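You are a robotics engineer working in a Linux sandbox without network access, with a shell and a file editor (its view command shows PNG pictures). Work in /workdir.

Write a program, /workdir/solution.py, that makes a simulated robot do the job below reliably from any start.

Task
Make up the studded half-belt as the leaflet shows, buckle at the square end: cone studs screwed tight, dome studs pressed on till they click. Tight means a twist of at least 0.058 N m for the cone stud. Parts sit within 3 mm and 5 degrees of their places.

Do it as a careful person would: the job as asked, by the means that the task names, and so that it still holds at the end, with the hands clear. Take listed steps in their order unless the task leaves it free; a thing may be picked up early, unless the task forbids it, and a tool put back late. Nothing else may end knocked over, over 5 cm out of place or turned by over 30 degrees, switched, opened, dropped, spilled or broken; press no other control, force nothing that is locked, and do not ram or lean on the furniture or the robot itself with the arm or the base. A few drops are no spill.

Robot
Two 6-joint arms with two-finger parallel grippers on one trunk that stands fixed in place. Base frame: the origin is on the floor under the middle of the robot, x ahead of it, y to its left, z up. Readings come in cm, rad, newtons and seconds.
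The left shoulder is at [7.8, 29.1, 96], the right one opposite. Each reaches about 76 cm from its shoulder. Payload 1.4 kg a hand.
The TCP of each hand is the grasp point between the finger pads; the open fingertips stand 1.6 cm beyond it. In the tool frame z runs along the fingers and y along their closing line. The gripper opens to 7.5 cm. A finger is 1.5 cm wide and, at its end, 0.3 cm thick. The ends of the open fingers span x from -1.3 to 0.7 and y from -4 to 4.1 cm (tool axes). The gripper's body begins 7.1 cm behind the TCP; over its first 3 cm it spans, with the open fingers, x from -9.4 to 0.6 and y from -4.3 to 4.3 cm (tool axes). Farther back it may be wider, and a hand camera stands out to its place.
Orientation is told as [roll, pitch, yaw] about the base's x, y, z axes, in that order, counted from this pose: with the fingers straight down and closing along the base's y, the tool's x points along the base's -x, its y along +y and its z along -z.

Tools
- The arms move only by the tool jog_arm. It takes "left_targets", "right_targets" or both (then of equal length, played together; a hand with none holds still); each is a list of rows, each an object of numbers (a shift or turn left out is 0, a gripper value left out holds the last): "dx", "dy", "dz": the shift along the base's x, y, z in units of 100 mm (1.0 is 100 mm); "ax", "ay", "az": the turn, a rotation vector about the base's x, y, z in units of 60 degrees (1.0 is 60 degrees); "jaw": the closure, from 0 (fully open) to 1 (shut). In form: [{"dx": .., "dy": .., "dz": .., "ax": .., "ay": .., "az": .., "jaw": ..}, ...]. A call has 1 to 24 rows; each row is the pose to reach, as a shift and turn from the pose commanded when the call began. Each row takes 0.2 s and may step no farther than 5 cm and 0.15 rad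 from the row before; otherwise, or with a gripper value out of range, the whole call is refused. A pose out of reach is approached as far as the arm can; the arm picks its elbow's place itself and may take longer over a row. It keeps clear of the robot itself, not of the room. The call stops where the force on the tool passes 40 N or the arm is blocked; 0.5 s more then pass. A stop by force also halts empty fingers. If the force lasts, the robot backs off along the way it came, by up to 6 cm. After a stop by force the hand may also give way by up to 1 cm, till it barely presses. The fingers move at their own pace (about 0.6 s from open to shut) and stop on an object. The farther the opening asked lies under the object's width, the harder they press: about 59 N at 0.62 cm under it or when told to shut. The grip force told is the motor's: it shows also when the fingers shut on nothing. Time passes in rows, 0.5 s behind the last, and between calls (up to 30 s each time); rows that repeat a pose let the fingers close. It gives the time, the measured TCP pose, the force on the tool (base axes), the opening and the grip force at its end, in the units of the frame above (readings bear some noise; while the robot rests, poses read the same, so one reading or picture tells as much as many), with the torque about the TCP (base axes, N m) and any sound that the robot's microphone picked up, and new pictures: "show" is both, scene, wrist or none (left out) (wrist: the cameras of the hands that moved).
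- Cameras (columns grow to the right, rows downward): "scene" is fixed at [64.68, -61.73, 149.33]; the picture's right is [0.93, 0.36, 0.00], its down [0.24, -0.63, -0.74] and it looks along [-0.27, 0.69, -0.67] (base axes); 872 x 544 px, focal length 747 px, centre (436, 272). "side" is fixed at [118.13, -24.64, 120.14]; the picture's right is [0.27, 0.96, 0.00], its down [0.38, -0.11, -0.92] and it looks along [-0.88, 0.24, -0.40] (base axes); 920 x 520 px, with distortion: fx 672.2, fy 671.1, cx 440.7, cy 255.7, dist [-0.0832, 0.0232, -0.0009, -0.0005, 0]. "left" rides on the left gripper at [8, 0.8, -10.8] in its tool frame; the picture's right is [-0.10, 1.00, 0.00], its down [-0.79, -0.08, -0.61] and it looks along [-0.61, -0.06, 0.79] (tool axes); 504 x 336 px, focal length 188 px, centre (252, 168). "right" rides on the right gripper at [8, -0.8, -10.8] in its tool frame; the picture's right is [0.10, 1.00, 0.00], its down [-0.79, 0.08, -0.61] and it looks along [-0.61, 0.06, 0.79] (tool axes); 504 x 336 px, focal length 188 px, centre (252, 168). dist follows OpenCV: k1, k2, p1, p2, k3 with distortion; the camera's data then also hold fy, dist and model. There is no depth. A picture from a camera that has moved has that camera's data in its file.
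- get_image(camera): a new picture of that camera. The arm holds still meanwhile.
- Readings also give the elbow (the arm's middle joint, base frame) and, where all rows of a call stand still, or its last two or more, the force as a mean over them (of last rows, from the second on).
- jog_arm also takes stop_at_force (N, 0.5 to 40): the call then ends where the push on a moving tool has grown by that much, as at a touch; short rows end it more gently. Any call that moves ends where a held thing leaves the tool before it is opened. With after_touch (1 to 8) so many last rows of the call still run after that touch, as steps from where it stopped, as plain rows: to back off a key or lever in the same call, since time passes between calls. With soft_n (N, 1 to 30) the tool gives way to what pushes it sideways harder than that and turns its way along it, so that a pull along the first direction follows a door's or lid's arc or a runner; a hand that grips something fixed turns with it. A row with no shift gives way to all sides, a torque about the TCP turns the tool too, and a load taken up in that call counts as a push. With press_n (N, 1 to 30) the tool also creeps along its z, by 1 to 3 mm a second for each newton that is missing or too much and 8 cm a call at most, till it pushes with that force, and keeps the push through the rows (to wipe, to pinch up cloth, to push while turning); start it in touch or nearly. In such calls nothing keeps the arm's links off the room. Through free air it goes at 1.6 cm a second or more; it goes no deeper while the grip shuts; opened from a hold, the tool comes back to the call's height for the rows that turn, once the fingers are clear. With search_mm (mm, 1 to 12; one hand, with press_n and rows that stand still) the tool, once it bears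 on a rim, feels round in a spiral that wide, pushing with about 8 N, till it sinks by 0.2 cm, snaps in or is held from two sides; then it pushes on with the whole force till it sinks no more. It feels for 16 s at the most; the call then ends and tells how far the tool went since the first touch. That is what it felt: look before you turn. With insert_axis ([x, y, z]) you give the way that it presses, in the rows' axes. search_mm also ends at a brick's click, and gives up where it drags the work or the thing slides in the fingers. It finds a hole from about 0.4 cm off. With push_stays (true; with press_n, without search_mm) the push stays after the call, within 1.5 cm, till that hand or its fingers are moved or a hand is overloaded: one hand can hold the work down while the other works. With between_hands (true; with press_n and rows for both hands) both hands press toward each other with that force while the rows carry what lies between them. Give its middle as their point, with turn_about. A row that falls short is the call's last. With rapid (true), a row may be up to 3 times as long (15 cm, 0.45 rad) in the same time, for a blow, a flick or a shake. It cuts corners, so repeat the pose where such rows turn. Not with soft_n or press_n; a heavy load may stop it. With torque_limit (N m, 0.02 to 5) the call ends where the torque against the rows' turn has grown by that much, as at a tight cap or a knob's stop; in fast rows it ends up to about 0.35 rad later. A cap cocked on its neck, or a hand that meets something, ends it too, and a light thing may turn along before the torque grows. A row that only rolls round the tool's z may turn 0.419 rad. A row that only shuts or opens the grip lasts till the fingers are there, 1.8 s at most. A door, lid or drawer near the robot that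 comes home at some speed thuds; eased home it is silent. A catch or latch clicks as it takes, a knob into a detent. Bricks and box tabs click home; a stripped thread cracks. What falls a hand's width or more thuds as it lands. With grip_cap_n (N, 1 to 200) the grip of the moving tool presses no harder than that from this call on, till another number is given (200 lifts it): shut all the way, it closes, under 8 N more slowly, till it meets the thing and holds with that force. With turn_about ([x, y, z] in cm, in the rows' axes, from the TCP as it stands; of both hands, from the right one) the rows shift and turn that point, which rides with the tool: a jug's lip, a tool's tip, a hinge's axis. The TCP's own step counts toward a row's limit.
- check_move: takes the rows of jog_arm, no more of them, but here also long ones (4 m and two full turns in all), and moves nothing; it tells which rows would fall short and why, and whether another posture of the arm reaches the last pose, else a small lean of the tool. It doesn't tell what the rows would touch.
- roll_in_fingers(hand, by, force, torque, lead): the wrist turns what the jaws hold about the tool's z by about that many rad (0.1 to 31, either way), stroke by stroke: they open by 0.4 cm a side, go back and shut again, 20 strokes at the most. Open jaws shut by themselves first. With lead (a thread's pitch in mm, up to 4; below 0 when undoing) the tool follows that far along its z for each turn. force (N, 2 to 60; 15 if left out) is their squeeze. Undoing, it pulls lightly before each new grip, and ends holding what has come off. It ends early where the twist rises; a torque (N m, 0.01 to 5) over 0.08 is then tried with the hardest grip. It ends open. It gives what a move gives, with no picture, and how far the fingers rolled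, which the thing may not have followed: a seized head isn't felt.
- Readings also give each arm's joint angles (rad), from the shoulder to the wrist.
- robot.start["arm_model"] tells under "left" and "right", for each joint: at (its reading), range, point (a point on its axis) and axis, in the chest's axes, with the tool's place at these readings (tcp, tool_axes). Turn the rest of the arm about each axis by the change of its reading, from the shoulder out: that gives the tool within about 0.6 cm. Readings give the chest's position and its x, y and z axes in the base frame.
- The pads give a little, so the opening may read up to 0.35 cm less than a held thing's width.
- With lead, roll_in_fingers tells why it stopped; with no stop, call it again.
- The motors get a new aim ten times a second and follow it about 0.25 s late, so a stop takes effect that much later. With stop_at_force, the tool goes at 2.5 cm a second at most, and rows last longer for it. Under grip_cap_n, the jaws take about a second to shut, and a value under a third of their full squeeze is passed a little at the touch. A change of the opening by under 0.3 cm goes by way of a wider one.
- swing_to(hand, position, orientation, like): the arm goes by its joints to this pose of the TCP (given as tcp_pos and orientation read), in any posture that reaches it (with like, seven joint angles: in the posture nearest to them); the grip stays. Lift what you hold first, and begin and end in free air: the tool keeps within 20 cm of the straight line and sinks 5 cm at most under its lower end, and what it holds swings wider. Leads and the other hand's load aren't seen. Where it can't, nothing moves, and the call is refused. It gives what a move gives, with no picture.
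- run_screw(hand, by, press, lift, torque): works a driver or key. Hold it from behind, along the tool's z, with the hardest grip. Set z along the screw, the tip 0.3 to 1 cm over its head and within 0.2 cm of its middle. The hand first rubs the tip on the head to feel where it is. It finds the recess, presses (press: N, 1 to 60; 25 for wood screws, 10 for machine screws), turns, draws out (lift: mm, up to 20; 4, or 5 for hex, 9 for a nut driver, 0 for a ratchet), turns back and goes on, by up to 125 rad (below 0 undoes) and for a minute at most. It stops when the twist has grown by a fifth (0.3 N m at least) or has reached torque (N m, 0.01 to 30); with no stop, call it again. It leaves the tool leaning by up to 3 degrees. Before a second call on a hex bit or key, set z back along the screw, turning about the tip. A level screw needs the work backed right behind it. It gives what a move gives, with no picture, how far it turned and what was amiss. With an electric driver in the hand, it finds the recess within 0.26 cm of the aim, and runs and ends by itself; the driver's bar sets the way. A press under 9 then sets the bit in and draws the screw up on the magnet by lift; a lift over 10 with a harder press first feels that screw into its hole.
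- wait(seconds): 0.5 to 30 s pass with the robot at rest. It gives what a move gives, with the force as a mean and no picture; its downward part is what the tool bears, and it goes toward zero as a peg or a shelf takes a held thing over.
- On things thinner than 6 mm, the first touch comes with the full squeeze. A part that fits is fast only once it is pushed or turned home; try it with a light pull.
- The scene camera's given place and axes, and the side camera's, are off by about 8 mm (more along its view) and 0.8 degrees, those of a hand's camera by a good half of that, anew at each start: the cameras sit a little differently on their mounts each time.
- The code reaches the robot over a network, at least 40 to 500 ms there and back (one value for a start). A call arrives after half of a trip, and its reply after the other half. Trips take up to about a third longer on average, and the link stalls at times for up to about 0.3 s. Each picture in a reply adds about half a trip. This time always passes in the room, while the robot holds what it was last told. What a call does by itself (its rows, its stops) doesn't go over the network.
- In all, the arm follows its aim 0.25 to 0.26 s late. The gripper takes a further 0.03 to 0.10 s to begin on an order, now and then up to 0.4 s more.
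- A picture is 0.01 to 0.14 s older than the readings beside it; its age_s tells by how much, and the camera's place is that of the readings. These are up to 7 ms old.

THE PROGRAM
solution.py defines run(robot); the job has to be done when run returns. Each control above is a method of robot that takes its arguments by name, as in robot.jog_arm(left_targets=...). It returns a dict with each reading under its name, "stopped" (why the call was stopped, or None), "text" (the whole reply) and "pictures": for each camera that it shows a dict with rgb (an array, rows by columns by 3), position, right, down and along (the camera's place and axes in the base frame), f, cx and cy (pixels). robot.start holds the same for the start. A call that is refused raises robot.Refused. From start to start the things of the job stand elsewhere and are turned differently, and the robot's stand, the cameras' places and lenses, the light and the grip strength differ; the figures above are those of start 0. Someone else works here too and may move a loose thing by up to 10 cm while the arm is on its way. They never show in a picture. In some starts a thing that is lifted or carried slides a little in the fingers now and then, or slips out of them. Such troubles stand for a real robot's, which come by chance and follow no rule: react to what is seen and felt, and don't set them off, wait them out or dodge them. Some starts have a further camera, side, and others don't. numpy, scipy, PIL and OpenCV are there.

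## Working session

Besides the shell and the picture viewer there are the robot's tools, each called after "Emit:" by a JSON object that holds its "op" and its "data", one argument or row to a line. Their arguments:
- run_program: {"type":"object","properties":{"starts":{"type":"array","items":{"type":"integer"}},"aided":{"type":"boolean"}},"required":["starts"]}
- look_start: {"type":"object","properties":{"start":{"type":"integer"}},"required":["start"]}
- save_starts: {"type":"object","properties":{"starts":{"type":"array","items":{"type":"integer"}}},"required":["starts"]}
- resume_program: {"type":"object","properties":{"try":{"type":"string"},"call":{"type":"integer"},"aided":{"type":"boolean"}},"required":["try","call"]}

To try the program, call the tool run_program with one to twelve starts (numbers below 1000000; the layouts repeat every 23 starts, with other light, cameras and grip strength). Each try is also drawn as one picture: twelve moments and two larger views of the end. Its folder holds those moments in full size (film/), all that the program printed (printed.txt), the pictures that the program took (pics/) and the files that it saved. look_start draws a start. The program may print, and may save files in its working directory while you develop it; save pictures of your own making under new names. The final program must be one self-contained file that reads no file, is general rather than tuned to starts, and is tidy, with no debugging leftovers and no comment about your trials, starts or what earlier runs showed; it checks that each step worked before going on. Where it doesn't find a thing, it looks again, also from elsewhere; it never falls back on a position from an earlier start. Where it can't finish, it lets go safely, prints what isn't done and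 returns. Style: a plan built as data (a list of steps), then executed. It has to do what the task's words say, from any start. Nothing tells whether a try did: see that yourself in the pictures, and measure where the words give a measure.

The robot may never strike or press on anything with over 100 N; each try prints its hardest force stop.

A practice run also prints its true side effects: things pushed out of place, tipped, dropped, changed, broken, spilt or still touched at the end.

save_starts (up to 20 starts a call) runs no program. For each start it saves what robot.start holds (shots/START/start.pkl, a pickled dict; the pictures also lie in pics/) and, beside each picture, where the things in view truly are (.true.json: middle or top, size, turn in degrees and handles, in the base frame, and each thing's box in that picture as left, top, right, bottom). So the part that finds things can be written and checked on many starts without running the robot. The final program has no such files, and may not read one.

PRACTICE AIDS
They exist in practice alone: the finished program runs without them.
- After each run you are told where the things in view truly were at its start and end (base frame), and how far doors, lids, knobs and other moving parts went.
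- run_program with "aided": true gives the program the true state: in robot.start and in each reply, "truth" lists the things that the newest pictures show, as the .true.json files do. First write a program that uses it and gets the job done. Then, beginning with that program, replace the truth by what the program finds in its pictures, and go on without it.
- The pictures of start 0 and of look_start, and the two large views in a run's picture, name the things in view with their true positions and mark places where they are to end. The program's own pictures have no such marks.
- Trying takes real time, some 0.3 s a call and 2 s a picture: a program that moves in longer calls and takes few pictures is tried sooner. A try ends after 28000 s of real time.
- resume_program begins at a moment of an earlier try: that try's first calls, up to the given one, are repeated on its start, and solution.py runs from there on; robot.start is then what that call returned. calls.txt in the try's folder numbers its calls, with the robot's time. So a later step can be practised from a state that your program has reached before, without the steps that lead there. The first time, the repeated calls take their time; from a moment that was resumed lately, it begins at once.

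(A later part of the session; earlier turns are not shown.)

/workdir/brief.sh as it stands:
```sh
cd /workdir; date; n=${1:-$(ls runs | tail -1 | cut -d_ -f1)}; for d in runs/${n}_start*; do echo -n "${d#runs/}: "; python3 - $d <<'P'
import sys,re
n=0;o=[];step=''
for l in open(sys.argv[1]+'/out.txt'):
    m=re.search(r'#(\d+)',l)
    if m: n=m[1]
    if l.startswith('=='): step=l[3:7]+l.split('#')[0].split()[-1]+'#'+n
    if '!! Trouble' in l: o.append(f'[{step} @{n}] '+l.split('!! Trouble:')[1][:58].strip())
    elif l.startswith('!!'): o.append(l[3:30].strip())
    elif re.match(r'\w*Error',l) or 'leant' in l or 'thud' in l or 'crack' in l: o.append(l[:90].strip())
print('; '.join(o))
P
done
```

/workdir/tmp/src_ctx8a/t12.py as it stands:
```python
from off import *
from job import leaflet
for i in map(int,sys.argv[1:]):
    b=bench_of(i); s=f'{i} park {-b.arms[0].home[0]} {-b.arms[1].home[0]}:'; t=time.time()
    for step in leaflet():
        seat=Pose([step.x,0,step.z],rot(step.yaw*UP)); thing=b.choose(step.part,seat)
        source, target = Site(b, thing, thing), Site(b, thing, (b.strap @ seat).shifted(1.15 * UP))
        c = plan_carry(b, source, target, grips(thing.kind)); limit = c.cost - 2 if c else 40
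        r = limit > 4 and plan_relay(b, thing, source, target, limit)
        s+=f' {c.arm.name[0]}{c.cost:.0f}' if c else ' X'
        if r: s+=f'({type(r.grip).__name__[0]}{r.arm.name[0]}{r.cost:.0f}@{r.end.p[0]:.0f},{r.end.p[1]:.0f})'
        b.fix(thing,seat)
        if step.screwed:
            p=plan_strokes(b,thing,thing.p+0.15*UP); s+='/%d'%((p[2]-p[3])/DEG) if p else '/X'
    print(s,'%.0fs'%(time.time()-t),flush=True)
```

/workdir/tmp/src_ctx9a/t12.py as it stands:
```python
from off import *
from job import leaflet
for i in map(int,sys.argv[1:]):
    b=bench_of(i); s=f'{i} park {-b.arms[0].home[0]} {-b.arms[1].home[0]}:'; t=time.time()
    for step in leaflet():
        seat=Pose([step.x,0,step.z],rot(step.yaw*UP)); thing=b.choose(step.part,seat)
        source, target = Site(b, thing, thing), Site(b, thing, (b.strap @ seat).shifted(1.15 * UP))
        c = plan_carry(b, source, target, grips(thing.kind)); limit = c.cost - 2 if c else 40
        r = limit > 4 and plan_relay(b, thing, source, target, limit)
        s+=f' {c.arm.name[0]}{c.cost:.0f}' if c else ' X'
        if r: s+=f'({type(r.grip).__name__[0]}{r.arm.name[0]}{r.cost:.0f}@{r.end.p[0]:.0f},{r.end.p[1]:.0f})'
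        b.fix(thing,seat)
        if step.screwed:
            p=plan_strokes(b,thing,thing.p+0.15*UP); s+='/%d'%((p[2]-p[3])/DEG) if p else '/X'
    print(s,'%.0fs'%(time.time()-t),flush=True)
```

Emit:
{"op": "run_program", "data": {
  "starts": [256,258,259,260,261,266,267,269,270,271,272,274],
  "aided": true
}}

```text
start 256: the program ran to its end; ended at 411 s after 101 calls; force stops 0; side effects: none; picture: runs/053_start256/film.png
truly, at the start (base frame, cm): buckle tab middle [36.9, 17.9, 75.5], turned -91.0 degrees; ring tab middle [41.2, -22.5, 75.5], turned 90.0 degrees; filler strip middle [64.5, -15.9, 75.5], turned -87.0 degrees; face strap middle [62.9, 10.6, 75.4], turned -93.0 degrees; rosette washer middle [43.5, -2.9, 75.3], turned -97.0 degrees; rosette washer middle [42.9, -8.5, 75.3], turned -97.0 degrees; cone stud middle [37.6, 4.1, 75.0], turned -137.0 degrees; cone stud middle [33.9, -12.2, 75.0], turned 58.0 degrees; cone stud middle [35.5, -15.6, 75.0], turned -58.0 degrees; cone stud middle [34.1, 1.6, 75.0], turned 23.0 degrees; dome stud middle [41.7, 6.3, 74.6], turned 159.0 degrees; dome stud middle [38.6, -6.2, 74.6], turned -92.0 degrees; dome stud middle [42.3, -14.3, 74.6], turned -112.0 degrees; strap rest middle [36.9, 17.8, 74.6], turned -91.0 degrees; strap rest middle [41.2, -22.4, 74.6], turned -90.0 degrees; washer rest middle [43.2, -5.7, 74.6], turned -97.0 degrees
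truly, at the end (base frame, cm): buckle tab middle [51.5, 7.4, 75.1], turned -90.0 degrees; ring tab middle [51.5, -13.9, 75.1], turned 90.0 degrees; filler strip middle [51.5, -3.6, 75.1], turned -90.0 degrees; face strap middle [62.9, 10.6, 75.4], turned -93.0 degrees; rosette washer middle [43.5, -2.9, 75.3], turned -97.0 degrees; rosette washer middle [42.9, -8.5, 75.3], turned -97.0 degrees; cone stud middle [37.6, 4.1, 75.0], turned -137.0 degrees; cone stud middle [33.9, -12.2, 75.0], turned 58.0 degrees; cone stud middle [35.5, -15.6, 75.0], turned -58.0 degrees; cone stud middle [34.1, 1.6, 75.0], turned 23.0 degrees; dome stud middle [41.7, 6.3, 74.6], turned 159.0 degrees; dome stud middle [38.6, -6.2, 74.6], turned -92.0 degrees; dome stud middle [42.3, -14.3, 74.6], turned -112.0 degrees; brown box right lid wing middle [39.2, 46.8, 74.1], turned to 0.0 degrees (shut 90.0, open 0.0); brown box right back ear middle [38.2, 55.9, 74.1], turned to 0.0 degrees (shut 90.0, open 0.0); strap rest middle [41.2, -22.4, 74.6], turned -90.0 degrees
truly, parts that move: brown box right lid wing turns from 90 (shut) to 0 (open) degrees: 0 at the start, 0 to 0 on the way, 0 at the end; brown box right back ear turns from 90 (shut) to 0 (open) degrees: 0 at the start, 0 to 0 on the way, 0 at the end; brown box lid flap turns from 90 (shut) to 0 (open) degrees: 0 at the start, 0 to 0 on the way, 0 at the end

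start 258: the program ran to its end; ended at 1172 s after 516 calls; force stops 0; side effects: none; picture: runs/053_start258/film.png
truly, at the start (base frame, cm): buckle tab middle [34.8, 14.2, 75.5], turned -96.0 degrees; ring tab middle [40.7, -22.4, 75.5], turned 96.0 degrees; filler strip middle [65.9, -21.7, 75.5], turned -75.0 degrees; face strap middle [62.3, 9.2, 75.4], turned -96.0 degrees; rosette washer middle [43.2, -0.7, 75.3], turned -90.0 degrees; rosette washer middle [43.2, -6.3, 75.3], turned -90.0 degrees; cone stud middle [36.5, -0.1, 75.0], turned -96.0 degrees; cone stud middle [32.4, 4.2, 75.0], turned 3.0 degrees; cone stud middle [35.4, -3.5, 75.0], turned -76.0 degrees; cone stud middle [34.2, -17.3, 75.0], turned 6.0 degrees; dome stud middle [43.0, 8.4, 74.6], turned 14.0 degrees; dome stud middle [37.7, 4.2, 74.6], turned 31.0 degrees; dome stud middle [43.5, -12.1, 74.6], turned -38.0 degrees; strap rest middle [34.8, 14.0, 74.6], turned -96.0 degrees; strap rest middle [40.7, -22.3, 74.6], turned -84.0 degrees; washer rest middle [43.2, -3.5, 74.6], turned -90.0 degrees
truly, at the end (base frame, cm): buckle tab middle [50.1, 7.6, 75.1], turned -85.0 degrees; ring tab middle [52.0, -13.8, 75.1], turned 95.0 degrees; filler strip middle [51.1, -3.5, 75.1], turned -85.0 degrees; face strap middle [51.1, -3.4, 75.6], turned -85.0 degrees; rosette washer middle [50.1, 7.7, 75.9], turned -22.0 degrees; rosette washer middle [52.1, -14.6, 75.9], turned -102.0 degrees; cone stud middle [50.5, 3.5, 76.8], turned -102.0 degrees; cone stud middle [50.2, 7.7, 77.1], turned 7.0 degrees; cone stud middle [51.7, -10.4, 76.8], turned -94.0 degrees; cone stud middle [52.0, -14.6, 77.1], turned -21.0 degrees; dome stud middle [51.1, -3.4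, 76.4], turned 4.0 degrees; dome stud middle [50.8, 0.0, 76.4], turned 19.0 degrees; dome stud middle [51.4, -6.8, 76.4], turned -33.0 degrees; brown box right lid wing middle [39.2, 46.8, 74.1], turned to 0.0 degrees (shut 90.0, open 0.0); brown box right back ear middle [38.2, 55.9, 74.1], turned to 0.0 degrees (shut 90.0, open 0.0); brown box lid flap middle [49.5, 38.7, 74.1], turned to 0.0 degrees (shut 90.0, open 0.0)
truly, parts that move: brown box right lid wing turns from 90 (shut) to 0 (open) degrees: 0 at the start, 0 to 0 on the way, 0 at the end; brown box right back ear turns from 90 (shut) to 0 (open) degrees: 0 at the start, 0 to 0 on the way, 0 at the end; brown box lid flap turns from 90 (shut) to 0 (open) degrees: 0 at the start, 0 to 0 on the way, 0 at the end

start 259: the program ran to its end; ended at 1479 s after 609 calls; force stops 0; side effects: none; picture: runs/053_start259/film.png
truly, at the start (base frame, cm): buckle tab middle [28.5, 9.5, 75.5], turned -25.0 degrees; ring tab middle [56.5, -16.8, 75.5], turned 140.0 degrees; filler strip middle [72.7, 0.8, 75.5], turned -57.0 degrees; face strap middle [52.7, 20.7, 75.4], turned -45.0 degrees; rosette washer middle [48.1, -0.9, 75.3], turned -47.0 degrees; rosette washer middle [52.0, -5.0, 75.3], turned -47.0 degrees; cone stud middle [36.1, 3.5, 75.0], turned -51.0 degrees; cone stud middle [41.5, 2.0, 75.0], turned -37.0 degrees; cone stud middle [38.3, -4.7, 75.0], turned 61.0 degrees; cone stud middle [46.2, -12.5, 75.0], turned 15.0 degrees; dome stud middle [44.8, 3.3, 74.6], turned 152.0 degrees; dome stud middle [43.9, -4.1, 74.6], turned -51.0 degrees; dome stud middle [41.6, -8.3, 74.6], turned -50.0 degrees; strap rest middle [28.6, 9.4, 74.6], turned -25.0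 degrees; brown box lid flap middle [21.8, 34.1, 74.1], turned to 0.0 degrees (shut 90.0, open 0.0); strap rest middle [52.7, 20.7, 74.6], turned -45.0 degrees
truly, at the end (base frame, cm): buckle tab middle [43.9, 15.7, 75.1], turned -47.0 degrees; ring tab middle [58.5, 0.0, 75.1], turned 133.0 degrees; filler strip middle [51.4, 7.5, 75.1], turned -47.0 degrees; face strap middle [51.3, 7.6, 75.6], turned -47.0 degrees; rosette washer middle [43.7, 15.8, 75.9], turned 0.0 degrees; rosette washer middle [59.1, -0.6, 75.9], turned -39.0 degrees; cone stud middle [46.6, 12.7, 76.8], turned -39.0 degrees; cone stud middle [56.2, 2.4, 76.8], turned -34.0 degrees; cone stud middle [43.7, 15.7, 77.1], turned 75.0 degrees; cone stud middle [59.0, -0.6, 77.1], turned -3.0 degrees; dome stud middle [53.7, 5.1, 76.4], turned 150.0 degrees; dome stud middle [51.4, 7.6, 76.4], turned -39.0 degrees; dome stud middle [49.1, 10.0, 76.4], turned -22.0 degrees; brown box lid flap middle [21.8, 34.1, 74.1], turned to 0.0 degrees (shut 90.0, open 0.0); brown box left lid wing middle [23.4, 47.1, 74.1], turned to 0.0 degrees (shut 90.0, open 0.0); brown box lid middle [15.9, 40.0, 74.1], turned to 0.0 degrees (shut 90.0, open 0.0)
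truly, parts that move: brown box lid flap turns from 90 (shut) to 0 (open) degrees: 0 at the start, 0 to 0 on the way, 0 at the end; brown box left lid wing turns from 90 (shut) to 0 (open) degrees: 0 at the start, 0 to 0 on the way, 0 at the end; brown box lid turns from 90 (shut) to 0 (open) degrees: 0 at the start, 0 to 0 on the way, 0 at the end

start 260: the program ran to its end; ended at 1462 s after 617 calls; force stops 0; side effects: none; picture: runs/053_start260/film.png
truly, at the start (base frame, cm): buckle tab middle [31.7, 8.3, 75.5], turned -69.0 degrees; ring tab middle [52.9, -11.6, 75.5], turned 137.0 degrees; filler strip middle [72.1, 5.1, 75.5], turned -53.0 degrees; face strap middle [57.5, 19.1, 75.4], turned -44.0 degrees; rosette washer middle [43.2, 3.8, 75.3], turned -48.0 degrees; rosette washer middle [47.0, -0.4, 75.3], turned -48.0 degrees; cone stud middle [36.9, -2.0, 75.0], turned 119.0 degrees; cone stud middle [39.2, -6.7, 75.0], turned -61.0 degrees; cone stud middle [44.0, -9.2, 75.0], turned -166.0 degrees; cone stud middle [51.7, -21.6, 75.0], turned -141.0 degrees; dome stud middle [40.7, 0.0, 74.6], turned -73.0 degrees; dome stud middle [43.0, -5.1, 74.6], turned -47.0 degrees; dome stud middle [59.9, -10.3, 74.6], turned -127.0 degrees; strap rest middle [31.8, 8.1, 74.6], turned -69.0 degrees; washer rest middle [45.1, 1.7, 74.6], turned -48.0 degrees; backing strap middle [52.7, 6.0, 75.6], turned -45.0 degrees
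truly, at the end (base frame, cm): buckle tab middle [44.3, 15.8, 75.1], turned -43.0 degrees; ring tab middle [59.9, 1.1, 75.1], turned 137.0 degrees; filler strip middle [52.3, 8.2, 75.1], turned -43.0 degrees; face strap middle [52.2, 8.3, 75.6], turned -43.0 degrees; rosette washer middle [44.1, 15.9, 75.9], turned -35.0 degrees; rosette washer middle [60.4, 0.6, 75.9], turned -43.0 degrees; cone stud middle [47.2, 13.1, 76.8], turned 117.0 degrees; cone stud middle [57.4, 3.4, 76.8], turned -55.0 degrees; cone stud middle [60.4, 0.6, 77.1], turned 175.0 degrees; cone stud middle [44.1, 15.9, 77.1], turned -127.0 degrees; dome stud middle [54.7, 5.9, 76.4], turned -56.0 degrees; dome stud middle [52.3, 8.3, 76.4], turned -32.0 degrees; dome stud middle [49.8, 10.6, 76.4], turned -96.0 degrees; brown box lid flap middle [21.8, 34.1, 74.1], turned to 0.0 degrees (shut 90.0, open 0.0); brown box left lid wing middle [23.4, 47.1, 74.1], turned to 0.0 degrees (shut 90.0, open 0.0); brown box lid middle [15.9, 40.0, 74.1], turned to 0.0 degrees (shut 90.0, open 0.0)
truly, parts that move: brown box lid flap turns from 90 (shut) to 0 (open) degrees: 0 at the start, 0 to 0 on the way, 0 at the end; brown box left lid wing turns from 90 (shut) to 0 (open) degrees: 0 at the start, 0 to 0 on the way, 0 at the end; brown box lid turns from 90 (shut) to 0 (open) degrees: 0 at the start, 0 to 0 on the way, 0 at the end

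start 261: the program ran to its end; ended at 1277 s after 485 calls; force stops 0; side effects: none; picture: runs/053_start261/film.png
truly, at the start (base frame, cm): buckle tab middle [23.0, 11.9, 75.5], turned -39.0 degrees; ring tab middle [46.0, -13.6, 75.5], turned 132.0 degrees; filler strip middle [66.2, 2.9, 75.5], turned -67.0 degrees; face strap middle [47.8, 20.8, 75.4], turned -40.0 degrees; rosette washer middle [37.4, 1.2, 75.3], turned -34.0 degrees; rosette washer middle [42.1, -1.9, 75.3], turned -34.0 degrees; cone stud middle [26.4, 1.9, 75.0], turned 57.0 degrees; cone stud middle [29.4, -0.2, 75.0], turned -15.0 degrees; cone stud middle [37.0, -4.6, 75.0], turned -83.0 degrees; cone stud middle [38.4, -14.1, 75.0], turned -154.0 degrees; dome stud middle [32.4, -3.6, 74.6], turned -74.0 degrees; dome stud middle [33.7, 6.4, 74.6], turned 29.0 degrees; dome stud middle [36.0, -8.6, 74.6], turned -29.0 degrees; strap rest middle [23.1, 11.8, 74.6], turned -39.0 degrees; strap rest middle [45.9, -13.5, 74.6], turned -48.0 degrees; washer rest middle [39.8, -0.4, 74.6], turned -34.0 degrees
truly, at the end (base frame, cm): buckle tab middle [38.7, 14.3, 75.1], turned -46.0 degrees; ring tab middle [53.4, -1.2, 75.1], turned 134.0 degrees; filler strip middle [46.3, 6.3, 75.1], turned -46.0 degrees; face strap middle [46.2, 6.4, 75.6], turned -46.0 degrees; rosette washer middle [38.6, 14.4, 75.9], turned -37.0 degrees; rosette washer middle [54.0, -1.8, 75.9], turned 147.0 degrees; cone stud middle [38.5, 14.4, 77.1], turned 66.0 degrees; cone stud middle [41.4, 11.3, 76.8], turned 1.0 degrees; cone stud middle [54.0, -1.8, 77.1], turned -111.0 degrees; cone stud middle [51.1, 1.2, 76.8], turned -168.0 degrees; dome stud middle [43.9, 8.7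, 76.4], turned -56.0 degrees; dome stud middle [48.6, 3.8, 76.4], turned 42.0 degrees; dome stud middle [46.2, 6.3, 76.4], turned -31.0 degrees; brown box left lid wing middle [16.3, 47.1, 74.1], turned to 0.0 degrees (shut 90.0, open 0.0); brown box lid flap middle [14.7, 34.1, 74.1], turned to 0.0 degrees (shut 90.0, open 0.0); brown box lid middle [8.8, 40.0, 74.1], turned to 0.0 degrees (shut 90.0, open 0.0)
truly, parts that move: brown box left lid wing turns from 90 (shut) to 0 (open) degrees: 0 at the start, 0 to 0 on the way, 0 at the end; brown box lid flap turns from 90 (shut) to 0 (open) degrees: 0 at the start, 0 to 0 on the way, 0 at the end; brown box lid turns from 90 (shut) to 0 (open) degrees: 0 at the start, 0 to 0 on the way, 0 at the end

start 266: the program ran to its end; ended at 269 s after 62 calls; force stops 0; side effects: none; picture: runs/053_start266/film.png
truly, at the start (base frame, cm): buckle tab middle [32.6, 5.3, 75.5], turned -58.0 degrees; ring tab middle [54.9, -22.0, 75.5], turned 140.0 degrees; filler strip middle [74.1, -7.3, 75.5], turned -28.0 degrees; face strap middle [56.2, 12.4, 75.4], turned -51.0 degrees; rosette washer middle [45.5, -6.9, 75.3], turned -37.0 degrees; rosette washer middle [49.9, -10.3, 75.3], turned -37.0 degrees; cone stud middle [25.4, 1.5, 75.0], turned 84.0 degrees; cone stud middle [35.2, -6.1, 75.0], turned 11.0 degrees; cone stud middle [37.7, -12.8, 75.0], turned -90.0 degrees; cone stud middle [51.5, -27.6, 75.0], turned -18.0 degrees; dome stud middle [39.7, -5.5, 74.6], turned -16.0 degrees; dome stud middle [41.4, -10.9, 74.6], turned -20.0 degrees; dome stud middle [49.2, -15.7, 74.6], turned -56.0 degrees; washer rest middle [47.7, -8.6, 74.6], turned -37.0 degrees; strap rest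 middle [32.7, 5.2, 74.6], turned -58.0 degrees; strap rest middle [54.8, -22.0, 74.6], turned -40.0 degrees
truly, at the end (base frame, cm): buckle tab middle [45.1, 6.4, 75.1], turned -45.0 degrees; ring tab middle [54.9, -22.0, 75.5], turned 140.0 degrees; filler strip middle [74.1, -7.3, 75.5], turned -28.0 degrees; face strap middle [56.2, 12.4, 75.4], turned -51.0 degrees; rosette washer middle [45.5, -6.9, 75.3], turned -37.0 degrees; rosette washer middle [49.9, -10.3, 75.3], turned -37.0 degrees; cone stud middle [25.4, 1.5, 75.0], turned 84.0 degrees; cone stud middle [35.2, -6.1, 75.0], turned 11.0 degrees; cone stud middle [37.7, -12.8, 75.0], turned -90.0 degrees; cone stud middle [51.5, -27.6, 75.0], turned -18.0 degrees; dome stud middle [39.7, -5.5, 74.6], turned -16.0 degrees; dome stud middle [41.4, -10.9, 74.6], turned -20.0 degrees; dome stud middle [49.2, -15.7, 74.6], turned -56.0 degrees; brown box left lid wing middle [23.4, 40.0, 74.1], turned to 0.0 degrees (shut 90.0, open 0.0); brown box left back ear middle [17.6, 47.2, 74.1], turned to 0.0 degrees (shut 90.0, open 0.0); brown box lid middle [15.9, 32.9, 74.1], turned to 0.0 degrees (shut 90.0, open 0.0)
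truly, parts that move: brown box left lid wing turns from 90 (shut) to 0 (open) degrees: 0 at the start, 0 to 0 on the way, 0 at the end; brown box left back ear turns from 90 (shut) to 0 (open) degrees: 0 at the start, 0 to 0 on the way, 0 at the end; brown box lid turns from 90 (shut) to 0 (open) degrees: 0 at the start, 0 to 0 on the way, 0 at the end

start 267: the program ran to its end; ended at 1399 s after 590 calls; force stops 0; side effects: none; picture: runs/053_start267/film.png
truly, at the start (base frame, cm): buckle tab middle [28.8, 8.4, 75.5], turned -40.0 degrees; ring tab middle [57.6, -20.8, 75.5], turned 129.0 degrees; filler strip middle [70.0, -1.8, 75.5], turned -45.0 degrees; face strap middle [55.5, 13.2, 75.4], turned -44.0 degrees; rosette washer middle [37.5, -0.9, 75.3], turned -26.0 degrees; rosette washer middle [42.5, -3.3, 75.3], turned -26.0 degrees; cone stud middle [31.9, -3.3, 75.0], turned 108.0 degrees; cone stud middle [46.1, -10.0, 75.0], turned 0.0 degrees; cone stud middle [44.3, -18.8, 75.0], turned -16.0 degrees; cone stud middle [52.4, -29.1, 75.0], turned 115.0 degrees; dome stud middle [35.4, -6.0, 74.6], turned 61.0 degrees; dome stud middle [38.5, -9.6, 74.6], turned 84.0 degrees; dome stud middle [49.3, -12.4, 74.6], turned -150.0 degrees; strap rest middle [29.0, 8.3, 74.6], turned -40.0 degrees; washer rest middle [40.0, -2.1, 74.6], turned -26.0 degrees; backing strap middle [52.7, -1.0, 75.6], turned -45.0 degrees
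truly, at the end (base frame, cm): buckle tab middle [44.6, 6.4, 75.1], turned -39.0 degrees; ring tab middle [61.4, -6.9, 75.1], turned 141.0 degrees; filler strip middle [53.2, -0.5, 75.1], turned -39.0 degrees; face strap middle [53.2, -0.4, 75.6], turned -39.0 degrees; rosette washer middle [62.1, -7.4, 75.9], turned 140.0 degrees; rosette washer middle [44.4, 6.5, 75.9], turned -96.0 degrees; cone stud middle [47.7, 3.9, 76.8], turned 111.0 degrees; cone stud middle [62.0, -7.4, 77.1], turned -22.0 degrees; cone stud middle [58.7, -4.8, 76.8], turned -4.0 degrees; cone stud middle [44.4, 6.5, 77.1], turned 133.0 degrees; dome stud middle [50.6, 1.6, 76.4], turned 53.0 degrees; dome stud middle [53.2, -0.5, 76.4], turned 91.0 degrees; dome stud middle [55.9, -2.6, 76.4], turned -143.0 degrees; brown box left lid wing middle [23.4, 40.0, 74.1], turned to 0.0 degrees (shut 90.0, open 0.0); brown box left back ear middle [17.6, 47.2, 74.1], turned to 0.0 degrees (shut 90.0, open 0.0); brown box lid middle [15.9, 32.9, 74.1], turned to 0.0 degrees (shut 90.0, open 0.0)
truly, parts that move: brown box left lid wing turns from 90 (shut) to 0 (open) degrees: 0 at the start, 0 to 0 on the way, 0 at the end; brown box left back ear turns from 90 (shut) to 0 (open) degrees: 0 at the start, 0 to 0 on the way, 0 at the end; brown box lid turns from 90 (shut) to 0 (open) degrees: 0 at the start, 0 to 0 on the way, 0 at the end; brown box lid flap turns from 90 (shut) to 0 (open) degrees: 0 at the start, 0 to 0 on the way, 0 at the end

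start 269: the program ran to its end; ended at 1085 s after 490 calls; force stops 0; side effects: none; picture: runs/053_start269/film.png
truly, at the start (base frame, cm): buckle tab middle [30.7, 10.9, 75.5], turned -86.0 degrees; ring tab middle [34.0, -25.2, 75.5], turned 96.0 degrees; filler strip middle [58.4, -26.9, 75.5], turned -103.0 degrees; face strap middle [58.3, -1.3, 75.4], turned -95.0 degrees; rosette washer middle [38.2, -5.8, 75.3], turned -91.0 degrees; rosette washer middle [38.1, -11.4, 75.3], turned -91.0 degrees; cone stud middle [32.1, -11.9, 75.0], turned 12.0 degrees; cone stud middle [27.4, -7.4, 75.0], turned -65.0 degrees; cone stud middle [36.2, -16.1, 75.0], turned -28.0 degrees; cone stud middle [28.4, -13.2, 75.0], turned -127.0 degrees; dome stud middle [33.9, -0.8, 74.6], turned 140.0 degrees; dome stud middle [37.4, 5.4, 74.6], turned -89.0 degrees; dome stud middle [32.0, -6.2, 74.6], turned -118.0 degrees; strap rest middle [30.8, 10.8, 74.6], turned -86.0 degrees; strap rest middle [34.0, -25.1, 74.6], turned -84.0 degrees; washer rest middle [38.1, -8.6, 74.6], turned -91.0 degrees
truly, at the end (base frame, cm): buckle tab middle [46.6, 3.3, 75.1], turned -91.0 degrees; ring tab middle [46.4, -18.1, 75.1], turned 90.0 degrees; filler strip middle [46.5, -7.7, 75.1], turned -90.0 degrees; face strap middle [46.5, -7.7, 75.6], turned -90.0 degrees; rosette washer middle [46.5, 3.5, 75.9], turned 70.0 degrees; rosette washer middle [46.5, -19.0, 75.9], turned -129.0 degrees; cone stud middle [46.5, -14.7, 76.8], turned -21.0 degrees; cone stud middle [46.5, -0.7, 76.8], turned -99.0 degrees; cone stud middle [46.5, -18.9, 77.1], turned -61.0 degrees; cone stud middle [46.6, 3.5, 77.1], turned -115.0 degrees; dome stud middle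 [46.5, -7.7, 76.4], turned 125.0 degrees; dome stud middle [46.5, -4.3, 76.4], turned -104.0 degrees; dome stud middle [46.5, -11.1, 76.4], turned -133.0 degrees; brown box right lid wing middle [34.2, 41.8, 74.1], turned to 0.0 degrees (shut 90.0, open 0.0); brown box right back ear middle [33.2, 50.9, 74.1], turned to 0.0 degrees (shut 90.0, open 0.0); brown box lid middle [44.5, 42.0, 74.1], turned to 0.0 degrees (shut 90.0, open 0.0)
truly, parts that move: brown box right lid wing turns from 90 (shut) to 0 (open) degrees: 0 at the start, 0 to 0 on the way, 0 at the end; brown box right back ear turns from 90 (shut) to 0 (open) degrees: 0 at the start, 0 to 0 on the way, 0 at the end; brown box lid turns from 90 (shut) to 0 (open) degrees: 0 at the start, 0 to 0 on the way, 0 at the end

start 270: the program ran to its end; ended at 1511 s after 628 calls; force stops 0; side effects: none; picture: runs/053_start270/film.png
truly, at the start (base frame, cm): buckle tab middle [35.1, 1.3, 75.5], turned -37.0 degrees; ring tab middle [62.6, -24.8, 75.5], turned 145.0 degrees; filler strip middle [76.0, -7.0, 75.5], turned -18.0 degrees; face strap middle [61.5, 7.6, 75.4], turned -32.0 degrees; rosette washer middle [52.0, -12.4, 75.3], turned -48.0 degrees; rosette washer middle [55.7, -16.6, 75.3], turned -48.0 degrees; cone stud middle [46.4, -10.1, 75.0], turned 103.0 degrees; cone stud middle [43.6, -12.5, 75.0], turned -67.0 degrees; cone stud middle [53.3, -28.2, 75.0], turned -17.0 degrees; cone stud middle [42.4, -17.8, 75.0], turned -62.0 degrees; dome stud middle [42.4, -4.3, 74.6], turned -139.0 degrees; dome stud middle [42.1, -8.7, 74.6], turned -47.0 degrees; dome stud middle [48.6, -19.3, 74.6], turned -109.0 degrees; strap rest middle [35.3, 1.2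, 74.6], turned -37.0 degrees; washer rest middle [53.9, -14.5, 74.6], turned -48.0 degrees; brown box lid flap middle [25.3, 23.5, 74.1], turned to 0.0 degrees (shut 90.0, open 0.0)
truly, at the end (base frame, cm): buckle tab middle [49.3, 2.2, 75.1], turned -42.0 degrees; ring tab middle [65.3, -12.0, 75.1], turned 138.0 degrees; filler strip middle [57.5, -5.0, 75.1], turned -42.0 degrees; face strap middle [57.5, -5.1, 75.6], turned -42.0 degrees; rosette washer middle [49.2, 2.4, 75.9], turned -42.0 degrees; rosette washer middle [65.9, -12.6, 75.9], turned -171.0 degrees; cone stud middle [65.9, -12.6, 77.1], turned 77.0 degrees; cone stud middle [62.7, -9.8, 76.8], turned -94.0 degrees; cone stud middle [49.2, 2.4, 77.1], turned -1.0 degrees; cone stud middle [52.3, -0.4, 76.8], turned -59.0 degrees; dome stud middle [57.5, -5.1, 76.4], turned -135.0 degrees; dome stud middle [55.0, -2.8, 76.4], turned -42.0 degrees; dome stud middle [60.1, -7.4, 76.4], turned -106.0 degrees; brown box left lid wing middle [26.9, 36.5, 74.1], turned to 0.0 degrees (shut 90.0, open 0.0); brown box left back ear middle [21.1, 43.6, 74.1], turned to 0.0 degrees (shut 90.0, open 0.0); box leaflet middle [32.8, 61.1, 87.3], turned -45.0 degrees
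truly, parts that move: brown box lid flap turns from 90 (shut) to 0 (open) degrees: 0 at the start, 0 to 0 on the way, 0 at the end; brown box left lid wing turns from 90 (shut) to 0 (open) degrees: 0 at the start, 0 to 0 on the way, 0 at the end; brown box left back ear turns from 90 (shut) to 0 (open) degrees: 0 at the start, 0 to 0 on the way, 0 at the end; brown box lid turns from 90 (shut) to 0 (open) degrees: 0 at the start, 0 to 0 on the way, 0 at the end

start 271: the program ran to its end; ended at 1787 s after 681 calls; force stops 1, the hardest at 40 N; side effects: none; picture: runs/053_start271/film.png
truly, at the start (base frame, cm): buckle tab middle [35.4, -0.2, 75.5], turned -71.0 degrees; ring tab middle [60.6, -24.1, 75.5], turned 135.0 degrees; filler strip middle [76.0, -6.9, 75.5], turned -48.0 degrees; face strap middle [57.6, 9.8, 75.4], turned -50.0 degrees; rosette washer middle [48.8, -9.3, 75.3], turned -40.0 degrees; rosette washer middle [53.1, -12.9, 75.3], turned -40.0 degrees; cone stud middle [37.9, -10.9, 75.0], turned -75.0 degrees; cone stud middle [41.1, -15.4, 75.0], turned -105.0 degrees; cone stud middle [44.6, -19.7, 75.0], turned 95.0 degrees; cone stud middle [55.0, -32.0, 75.0], turned -131.0 degrees; dome stud middle [42.2, -9.8, 74.6], turned -85.0 degrees; dome stud middle [46.2, -16.3, 74.6], turned -54.0 degrees; dome stud middle [50.4, -18.0, 74.6], turned -15.0 degrees; strap rest middle [35.4, -0.4, 74.6], turned -71.0 degrees; brown box lid flap middle [25.3, 23.5, 74.1], turned to 0.0 degrees (shut 90.0, open 0.0); washer rest middle [50.9, -11.1, 74.6], turned -40.0 degrees
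truly, at the end (base frame, cm): buckle tab middle [50.3, 3.2, 75.1], turned -44.0 degrees; ring tab middle [65.7, -11.7, 75.1], turned 136.0 degrees; filler strip middle [58.2, -4.5, 75.1], turned -44.0 degrees; face strap middle [58.2, -4.5, 75.6], turned -44.0 degrees; rosette washer middle [50.1, 3.3, 75.9], turned -92.0 degrees; rosette washer middle [66.3, -12.2, 75.9], turned 130.0 degrees; cone stud middle [53.2, 0.4, 76.8], turned -95.0 degrees; cone stud middle [63.3, -9.3, 76.8], turned -115.0 degrees; cone stud middle [66.3, -12.2, 77.1], turned 70.0 degrees; cone stud middle [50.1, 3.3, 77.1], turned -62.0 degrees; dome stud middle [58.2, -4.5, 76.4], turned -83.0 degrees; dome stud middle [55.8, -2.1, 76.4], turned -38.0 degrees; dome stud middle [60.7, -6.8, 76.4], turned -13.0 degrees; brown box left lid wing middle [26.9, 36.5, 74.1], turned to 0.0 degrees (shut 90.0, open 0.0); brown box left back ear middle [21.1, 43.6, 74.1], turned to 0.0 degrees (shut 90.0, open 0.0); brown box lid middle [19.4, 29.4, 74.1], turned to 0.0 degrees (shut 90.0, open 0.0)
truly, parts that move: brown box lid flap turns from 90 (shut) to 0 (open) degrees: 0 at the start, 0 to 0 on the way, 0 at the end; brown box left lid wing turns from 90 (shut) to 0 (open) degrees: 0 at the start, 0 to 0 on the way, 0 at the end; brown box left back ear turns from 90 (shut) to 0 (open) degrees: 0 at the start, 0 to 0 on the way, 0 at the end; brown box lid turns from 90 (shut) to 0 (open) degrees: 0 at the start, 0 to 0 on the way, 0 at the end

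start 272: the program ran to its end; ended at 1338 s after 581 calls; force stops 0; side effects: none; picture: runs/053_start272/film.png
truly, at the start (base frame, cm): buckle tab middle [29.7, 16.3, 75.5], turned -76.0 degrees; ring tab middle [54.1, -13.2, 75.5], turned 136.0 degrees; filler strip middle [68.7, 6.3, 75.5], turned -68.0 degrees; face strap middle [50.7, 22.8, 75.4], turned -37.0 degrees; rosette washer middle [45.2, 1.3, 75.3], turned -47.0 degrees; rosette washer middle [49.0, -2.8, 75.3], turned -47.0 degrees; cone stud middle [32.8, -0.2, 75.0], turned 176.0 degrees; cone stud middle [35.0, 5.2, 75.0], turned -31.0 degrees; cone stud middle [43.8, -11.8, 75.0], turned -45.0 degrees; cone stud middle [40.6, -8.1, 75.0], turned 115.0 degrees; dome stud middle [42.0, 5.7, 74.6], turned 85.0 degrees; dome stud middle [38.5, -4.7, 74.6], turned -37.0 degrees; dome stud middle [43.7, -4.1, 74.6], turned -90.0 degrees; strap rest middle [29.8, 16.1, 74.6], turned -76.0 degrees; washer rest middle [47.1, -0.7, 74.6], turned -47.0 degrees; strap rest middle [54.1, -13.1, 74.6], turned -44.0 degrees
truly, at the end (base frame, cm): buckle tab middle [44.5, 16.0, 75.1], turned -46.0 degrees; ring tab middle [59.6, 0.6, 75.1], turned 135.0 degrees; filler strip middle [52.3, 8.0, 75.1], turned -45.0 degrees; face strap middle [52.2, 8.0, 75.6], turned -45.0 degrees; rosette washer middle [44.4, 16.0, 75.9], turned 32.0 degrees; rosette washer middle [60.1, 0.0, 75.9], turned -10.0 degrees; cone stud middle [44.4, 16.0, 77.1], turned 165.0 degrees; cone stud middle [47.3, 13.0, 76.8], turned -21.0 degrees; cone stud middle [60.1, 0.0, 77.1], turned -43.0 degrees; cone stud middle [57.1, 3.0, 76.8], turned 117.0 degrees; dome stud middle [54.6, 5.6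, 76.4], turned 84.0 degrees; dome stud middle [49.9, 10.4, 76.4], turned -21.0 degrees; dome stud middle [52.2, 8.0, 76.4], turned -76.0 degrees; brown box lid flap middle [21.8, 34.1, 74.1], turned to 0.0 degrees (shut 90.0, open 0.0); brown box left lid wing middle [23.4, 47.1, 74.1], turned to 0.0 degrees (shut 90.0, open 0.0); brown box lid middle [15.9, 40.0, 74.1], turned to 0.0 degrees (shut 90.0, open 0.0)
truly, parts that move: brown box lid flap turns from 90 (shut) to 0 (open) degrees: 0 at the start, 0 to 0 on the way, 0 at the end; brown box left lid wing turns from 90 (shut) to 0 (open) degrees: 0 at the start, 0 to 0 on the way, 0 at the end; brown box lid turns from 90 (shut) to 0 (open) degrees: 0 at the start, 0 to 0 on the way, 0 at the end

start 274: the program ran to its end; ended at 1420 s after 574 calls; force stops 0; side effects: none; picture: runs/053_start274/film.png
truly, at the start (base frame, cm): buckle tab middle [34.2, 8.5, 75.5], turned -42.0 degrees; ring tab middle [60.0, -20.1, 75.5], turned 132.0 degrees; filler strip middle [70.6, 3.2, 75.5], turned -44.0 degrees; face strap middle [58.9, 20.9, 75.4], turned -38.0 degrees; rosette washer middle [48.2, -1.4, 75.3], turned -40.0 degrees; rosette washer middle [52.4, -5.0, 75.3], turned -40.0 degrees; cone stud middle [42.6, 2.8, 75.0], turned 166.0 degrees; cone stud middle [40.4, -7.0, 75.0], turned 2.0 degrees; cone stud middle [46.9, -12.7, 75.0], turned -49.0 degrees; cone stud middle [51.9, -14.7, 75.0], turned 164.0 degrees; dome stud middle [39.1, -0.9, 74.6], turned 60.0 degrees; dome stud middle [45.6, -8.4, 74.6], turned 83.0 degrees; dome stud middle [58.2, -10.9, 74.6], turned 135.0 degrees; strap rest middle [34.3, 8.4, 74.6], turned -42.0 degrees; brown box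 lid flap middle [25.3, 30.5, 74.1], turned to 0.0 degrees (shut 90.0, open 0.0); strap rest middle [58.9, 20.9, 74.6], turned -38.0 degrees
truly, at the end (base frame, cm): buckle tab middle [49.3, 9.3, 75.1], turned -44.0 degrees; ring tab middle [64.6, -5.6, 75.1], turned 136.0 degrees; filler strip middle [57.1, 1.6, 75.1], turned -44.0 degrees; face strap middle [57.1, 1.6, 75.6], turned -44.0 degrees; rosette washer middle [49.1, 9.4, 75.9], turned 81.0 degrees; rosette washer middle [65.2, -6.2, 75.9], turned 129.0 degrees; cone stud middle [52.1, 6.5, 76.8], turned 159.0 degrees; cone stud middle [49.1, 9.4, 77.1], turned -2.0 degrees; cone stud middle [62.1, -3.2, 76.8], turned -83.0 degrees; cone stud middle [65.2, -6.1, 77.1], turned 155.0 degrees; dome stud middle [54.7, 4.0, 76.4], turned 76.0 degrees; dome stud middle [57.1, 1.6, 76.4], turned 99.0 degrees; dome stud middle [59.6, -0.7, 76.4], turned 151.0 degrees; brown box left lid wing middle [26.9, 43.6, 74.1], turned to 0.0 degrees (shut 90.0, open 0.0); brown box lid middle [19.4, 36.5, 74.1], turned to 0.0 degrees (shut 90.0, open 0.0); brown box lid flap middle [25.3, 30.5, 74.1], turned to 0.0 degrees (shut 90.0, open 0.0)
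truly, parts that move: brown box lid flap turns from 90 (shut) to 0 (open) degrees: 0 at the start, 0 to 0 on the way, 0 at the end; brown box left lid wing turns from 90 (shut) to 0 (open) degrees: 0 at the start, 0 to 0 on the way, 0 at the end; brown box lid turns from 90 (shut) to 0 (open) degrees: 0 at the start, 0 to 0 on the way, 0 at the end
```

```bash
cd /workdir; sh brief.sh
```

```text
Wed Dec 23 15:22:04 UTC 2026
053_start256: [face0.0#66 @66] no hand can take the face strap to its place; [face0.0#70 @73] no hand can take the face strap to its place; [face0.0#75 @78] no hand can take the face strap to its place; [face0.0#80 @83] no hand can take the face strap to its place; [face0.0#85 @88] no hand can take the face strap to its place; [face0.0#90 @93] no hand can take the face strap to its place; [face0.0#95 @100] no hand can take the face strap to its place; Not done: face strap, roset
053_start258: The half-belt is made up.
053_start259: [ring9.1#76 @82] the ring tab slipped out of the fingers; [cone7.0#264 @314] the left arm fell short of a pose; The half-belt is made up.
053_start260: [cone7.0#241 @306] the left arm fell short of a pose; The half-belt is made up.
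053_start261: [dome0.0#439 @440] the dome stud is not where it should be; The half-belt is made up.
053_start266: [fill0.0#27 @27] no hand can take the filler strip to its place; [fill0.0#31 @34] no hand can take the filler strip to its place; [fill0.0#36 @39] no hand can take the filler strip to its place; [fill0.0#41 @44] no hand can take the filler strip to its place; [fill0.0#46 @51] no hand can take the filler strip to its place; [fill0.0#53 @56] no hand can take the filler strip to its place; [fill0.0#58 @61] no hand can take the filler strip to its place; Not done: filler strip, rin
053_start267: The half-belt is made up.
053_start269: The half-belt is made up.
053_start270: The half-belt is made up.
053_start271: [fill0.0#34 @62] stopped in row 1 (left hand): the force on the tool passe; [cone-11.2#482 @497] the cone stud has tipped in the fingers; The half-belt is made up.
053_start272: The half-belt is made up.
053_start274: The half-belt is made up.
```

```bash
cd /workdir/src; cat rp.py t12.py; sh ../lg.sh 053_start256 0 70 150; sh ../lg.sh 053_start266 0 30 150
```

```text
"""replay(run, ck, stop): feeds a run's logged replies to its own code from a checkpoint till a call"""
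import pickle, glob, json, os, cv2, numpy as np
class Stop(BaseException): pass
def pictures(run, log):
    files = sorted(glob.glob(f'/workdir/runs/{run}/pics/*.png'), key=lambda f: int(os.path.basename(f).split('_')[0]))
    want = [(n, kw.get('camera') or [k[:-8] for k in kw if k.endswith('_targets')][0]) for n, name, kw, r in log if name == 'get_image' or kw.get('show') == 'wrist']
    return {n: (c, f) for (n, c), f in zip(want, files[len(files) - len(want):])}
def pic(f):
    return dict(json.load(open(f[:-3] + 'json')), rgb=cv2.imread(f)[..., ::-1].copy())
def replay(run, ck, stop, step, src=None, ckrun=None, snap=False, again=False):
    src = src or f'/workdir/runs/{run}/solution.py'
    G = {'__name__': '<run_path>'}; exec(compile(open(src).read(), src, 'exec'), G)
    G['say'] = lambda *a, **k: print(*[round(float(x), 2) if isinstance(x, (float, np.floating)) else x for x in a])
    log = pickle.load(open(f'/workdir/runs/{run}/log.pkl', 'rb'))[0]; P = pictures(run, log); L = {e[0]: e for e in log}
    os.makedirs('/workdir/tmp/rp', exist_ok=True); os.chdir('/workdir/tmp/rp')
    class R:
        start = {}; Refused = KeyError
        def __getattr__(s, name):
            def f(**kw):
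                if spy.n > stop: spy.n -= 1; raise Stop
                n, nm, _, r = L[spy.n]; assert nm == name, (n, nm, name)
                return dict(r, pictures={P[n][0]: pic(P[n][1])} if n in P else {})
            return f
    spy = G['Spy'](R(), ck); b = G['restore'](f'/workdir/runs/{ckrun or run}/ck/{ck}.pkl', spy)
    if snap:
        G['say'] = lambda *a, **k: 0; old = G['Bench'].look
        def look(b, arm):
            if not arm.reply.get('pictures', {}).get(arm.name): arm.reply = dict(arm.reply, pictures={arm.name: b.picture(arm.name)})
            b.who, b.tr = arm.name, spy.truth; G['checkpoint'](b); return old(b, arm)
        G['Bench'].look = look
    try: G['_carry_out'](b, G['leaflet']()[step], again)
    except Stop: pass
    except G['Trouble'] as t: print('Trouble', t)
    return G, b
def code(src='/workdir/solution.py'):
    G = {'__name__': '<run_path>'}; exec(compile(open(src).read(), src, 'exec'), G)
    G['say'] = lambda *a, **k: print(*[round(float(x), 2) if isinstance(x, (float, np.floating)) else x for x in a], **k)
    os.makedirs('/workdir/tmp/rp', exist_ok=True); os.chdir('/workdir/tmp/rp'); return G
def snap(G, n, path=None):
    class R: start = {}; Refused = KeyError
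    spy = G['Spy'](R, n); b = G['restore'](path or f'/workdir/tmp/rp/ck/{n}.pkl', spy); spy.truth = getattr(b, 'tr', None)
    return b, b.arms[getattr(b, 'who', '') == 'right']
def zoom(G, view, p, half=22, sc=8):
    u, v = np.rint(view.project(p)).astype(int) - half; u, v = max(u, 0), max(v, 0)
    im = cv2.resize(np.ascontiguousarray(view.rgb[v:v + 2 * half, u:u + 2 * half, ::-1].astype(np.uint8)), None, fx=sc, fy=sc, interpolation=cv2.INTER_CUBIC)
    e = G['Edges'](view, view.things).search(1.5)
    for uv, w, m in zip(e.uv, e.weight, e.miss()):
        cv2.circle(im, tuple(int(round(k)) for k in (uv - [u, v] + .5) * sc - .5), 1, (255, 0, 0) if w < 0.3 else (0, 255, 0) if abs(m) < 0.5 else (0, 0, 255), -1)
    return im
def show(ims, cols=5):
    h, w = max(i.shape[0] for i in ims), max(i.shape[1] for i in ims); cols = min(cols, len(ims))
    ims = [np.pad(i, ((0, h - i.shape[0]), (0, w - i.shape[1]), (0, 0))) for i in ims] + [np.zeros((h, w, 3), np.uint8)] * (-len(ims) % cols)
    cv2.imwrite('/workdir/tmp/m.png', np.vstack([np.hstack(ims[i:i + cols]) for i in range(0, len(ims), cols)]))
from off import *
from job import leaflet
off=[float(x) for x in sys.argv[1].split(',')]
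for i in map(int,sys.argv[2:]):
    b=bench_of(i); s=f'{i} {off}:'; t=time.time()
    for a,o in zip(b.arms,off): a.errors=a.errors_cov[3]/a.errors_cov[3,3]*o*DEG; a.take(a.reply)
    for step in leaflet():
        seat=Pose([step.x,0,step.z],rot(step.yaw*UP)); thing=b.choose(step.part,seat)
        source, target = Site(b, thing, thing), Site(b, thing, (b.strap @ seat).shifted(1.15 * UP))
        c = plan_carry(b, source, target, grips(thing.kind)); limit = c.cost - 2 if c else 40
        r = limit > 4 and plan_relay(b, thing, source, target, limit)
        s+=f' {c.arm.name[0]}{c.cost:.0f}' if c else ' X'
        if r: s+=f'({type(r.grip).__name__[0]}{r.arm.name[0]}{r.cost:.0f}@{r.end.p[0]:.0f},{r.end.p[1]:.0f})'
        b.fix(thing,seat)
        if step.screwed:
            p=plan_strokes(b,thing,thing.p+0.15*UP); s+='/%d'%((p[2]-p[3])/DEG) if p else '/X'
    print(s,'%.0fs'%(time.time()-t),flush=True)
#6 r [-1.09 -.49 .23] 3.1 M.91
#6 r [.15 .17 -.02] .4 M.93
#6 r [.01 -.11 .02] .3 M.93
#10 l [-.56 -.79 .59] 4.2 M.88
#10 l [0 .03 -.07] .3 M.92
#10 l [-.08 .04 .04] .2 M.90
== buckle tab -9.1 #10 t=46.9 real=59
take Grip left cost .9 pitch 22 roll 0 at [-1.2 0 .6] from [-19.51 -14.59 1.17] to [-9.1 .03 1.93] spare 6.8 2.3
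#11 l [.03 .01 .09] .2 M.90
#14 l [.03 -.06 -.04] .2 M.89
got #16 F[1.6 -.1 -3.3] w3.54 g22.6
#18 l [-.02 -.11 -.13] .2 M.90 held [-.01 -.01 .01] m=.88 [[-.16 .04 .03] foot 4.0 tilt 1 yaw -91.0]
#20 l [0 -.01 0] .1 M.91 held [0 0 0] m=.88 [[-.16 -.03 0] foot 3.1 tilt 0 yaw -90.0]
#28 l [.1 -.01 .05] .1 M.89 held [0 0 0] m=.77 [[-.07 .01 -.02] foot 1.2 tilt 0 yaw -90.0]
sunk 1.59 ahead .04 [.05 0 .43] [.05 -.01 .44] #28 F[-.7 .4 1.9] w3.54 g22.8
#30 l [-.01 -.07 -.14] .1 M.88
seat buckle tab .8 [0 0 0] .0 strap [-.02 0 0] .01 [[-.12 .01 .02] foot .8 tilt 0 yaw -90.0]
== filler strip .0 #30 t=86.3 real=95
take Grip right cost 8.0 pitch 30 roll -18 at [0 0 .6] from [12.34 13.01 1.17] to [-.02 0 1.93] spare 1.6 9.7
#33 r [.17 -.08 0] .2 M.92
#35 r [.05 .02 -.01] .1 M.91
got #37 F[5. .4 -2.4] w3.51 g21.5
#38 r [.1 .11 .06] .4 M.86 held [.06 .01 .02] m=.98 [[.11 -.01 .05] foot 3.5 tilt 0 yaw -90.0]
#41 r [-.02 -.01 -.01] .0 M.87 held [0 0 -.01] m=1.00 [[.1 -.06 .03] foot 2.6 tilt 0 yaw -90.0]
#45 r [0 -.03 .02] .1 M.87 held [0 0 0] m=.95 [[.11 -.06 .1] foot 1.9 tilt 0 yaw -90.0]
sunk .46 ahead .04 [-.05 -.04 1.] [-.05 -.04 1.03] #45 F[-3.1 -1.3 1.9] w3.51 g21.3
#47 r [.08 .04 -.11] .1 M.87
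seat filler strip .99 [0 0 0] .0 strap [.02 .01 0] .07 [[.04 0 .02] foot .8 tilt 0 yaw -90.0]
== ring tab 9.1 #47 t=134.9 real=170
take Grip right cost .6 pitch 6 roll 0 at [-.7 0 .6] from [17.68 -10.24 1.17] to [9.12 .02 1.93] spare 7.7 3.5
#48 r [-.21 -.12 .02] .3 M.95
#50 r [-.01 -.01 -.02] .1 M.96
got #52 F[.6 .7 -2.5] w3.54 g22.3
#53 r [-.03 -.03 .01] .1 M.86 held [.02 0 -.03] m=.92 [[.08 -.01 -.01] foot 4.2 tilt 0 yaw 90.0]
#55 r [.03 .01 -.04] .2 M.87 held [0 0 0] m=.93 [[.04 0 .01] foot 3.1 tilt 0 yaw 90.0]
#64 r [-.03 .01 .03] .0 M.88 held [.03 0 -.01] m=.91 [[.02 -.02 .05] foot 1.1 tilt 0 yaw 90.0]
sunk 1.64 ahead .13 [-.02 .02 .37] [-.02 0 .39] #64 F[3.2 1.7 2.] w3.54 g22.3
#66 r [.08 0 -.15] .2 M.87
seat ring tab .81 [0 0 0] .0 strap [.01 -.02 0] -.09 [[.01 .04 .02] foot .8 tilt 0 yaw 90.0]
== face strap .0 #66 t=168.3 real=206
!! Trouble: no hand can take the face strap to its place
== face strap .0 #70 t=None real=278
#6 r [-2.4 -.95 .68] 3.7 M.84
#6 r [.07 .06 -.02] .1 M.90
#6 r [-.08 -.02 .01] .1 M.90
#10 l [-2.34 -.92 .38] 1.5 M.92
#10 l [.06 .01 -.01] .2 M.96
#10 l [-.03 .06 -.02] .2 M.96
== buckle tab -9.1 #10 t=45.5 real=65
take Grip left cost .0 pitch 10 roll 0 at [-1.2 0 .6] from [-17.3 -10.11 1.17] to [-9.1 -.02 1.93] spare 10.1 6.5
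#11 l [-.02 .1 0] .3 M.86
#13 l [.01 -.05 .02] .1 M.90
got #15 F[-.7 .5 -3.5] w3.56 g21.8
#16 l [-.08 .09 -.09] .2 M.92 held [-.04 0 -.04] m=.92 [[-.12 .06 .01] foot 4.2 tilt 0 yaw -45.0]
#18 l [0 .04 .01] .1 M.90 held [0 0 0] m=.92 [[-.09 .02 .01] foot 3.1 tilt 0 yaw -45.0]
#25 l [.03 -.08 0] .1 M.91 held [.03 0 -.01] m=.93 [[-.13 -.03 -.02] foot 1.1 tilt 0 yaw -45.0]
sunk 1.69 ahead -.16 [-.11 -.06 .34] [-.11 -.06 .34] #25 F[-5.2 2.7 1.1] w3.56 g21.6
#27 l [-.04 -.06 -.1] .1 M.92
seat buckle tab .98 [0 0 0] .0 strap [-.01 -.02 0] -.0 [[-.23 -.08 .02] foot .8 tilt 0 yaw -45.0]
== filler strip .0 #27 t=71.8 real=97
!! Trouble: no hand can take the filler strip to its place
```

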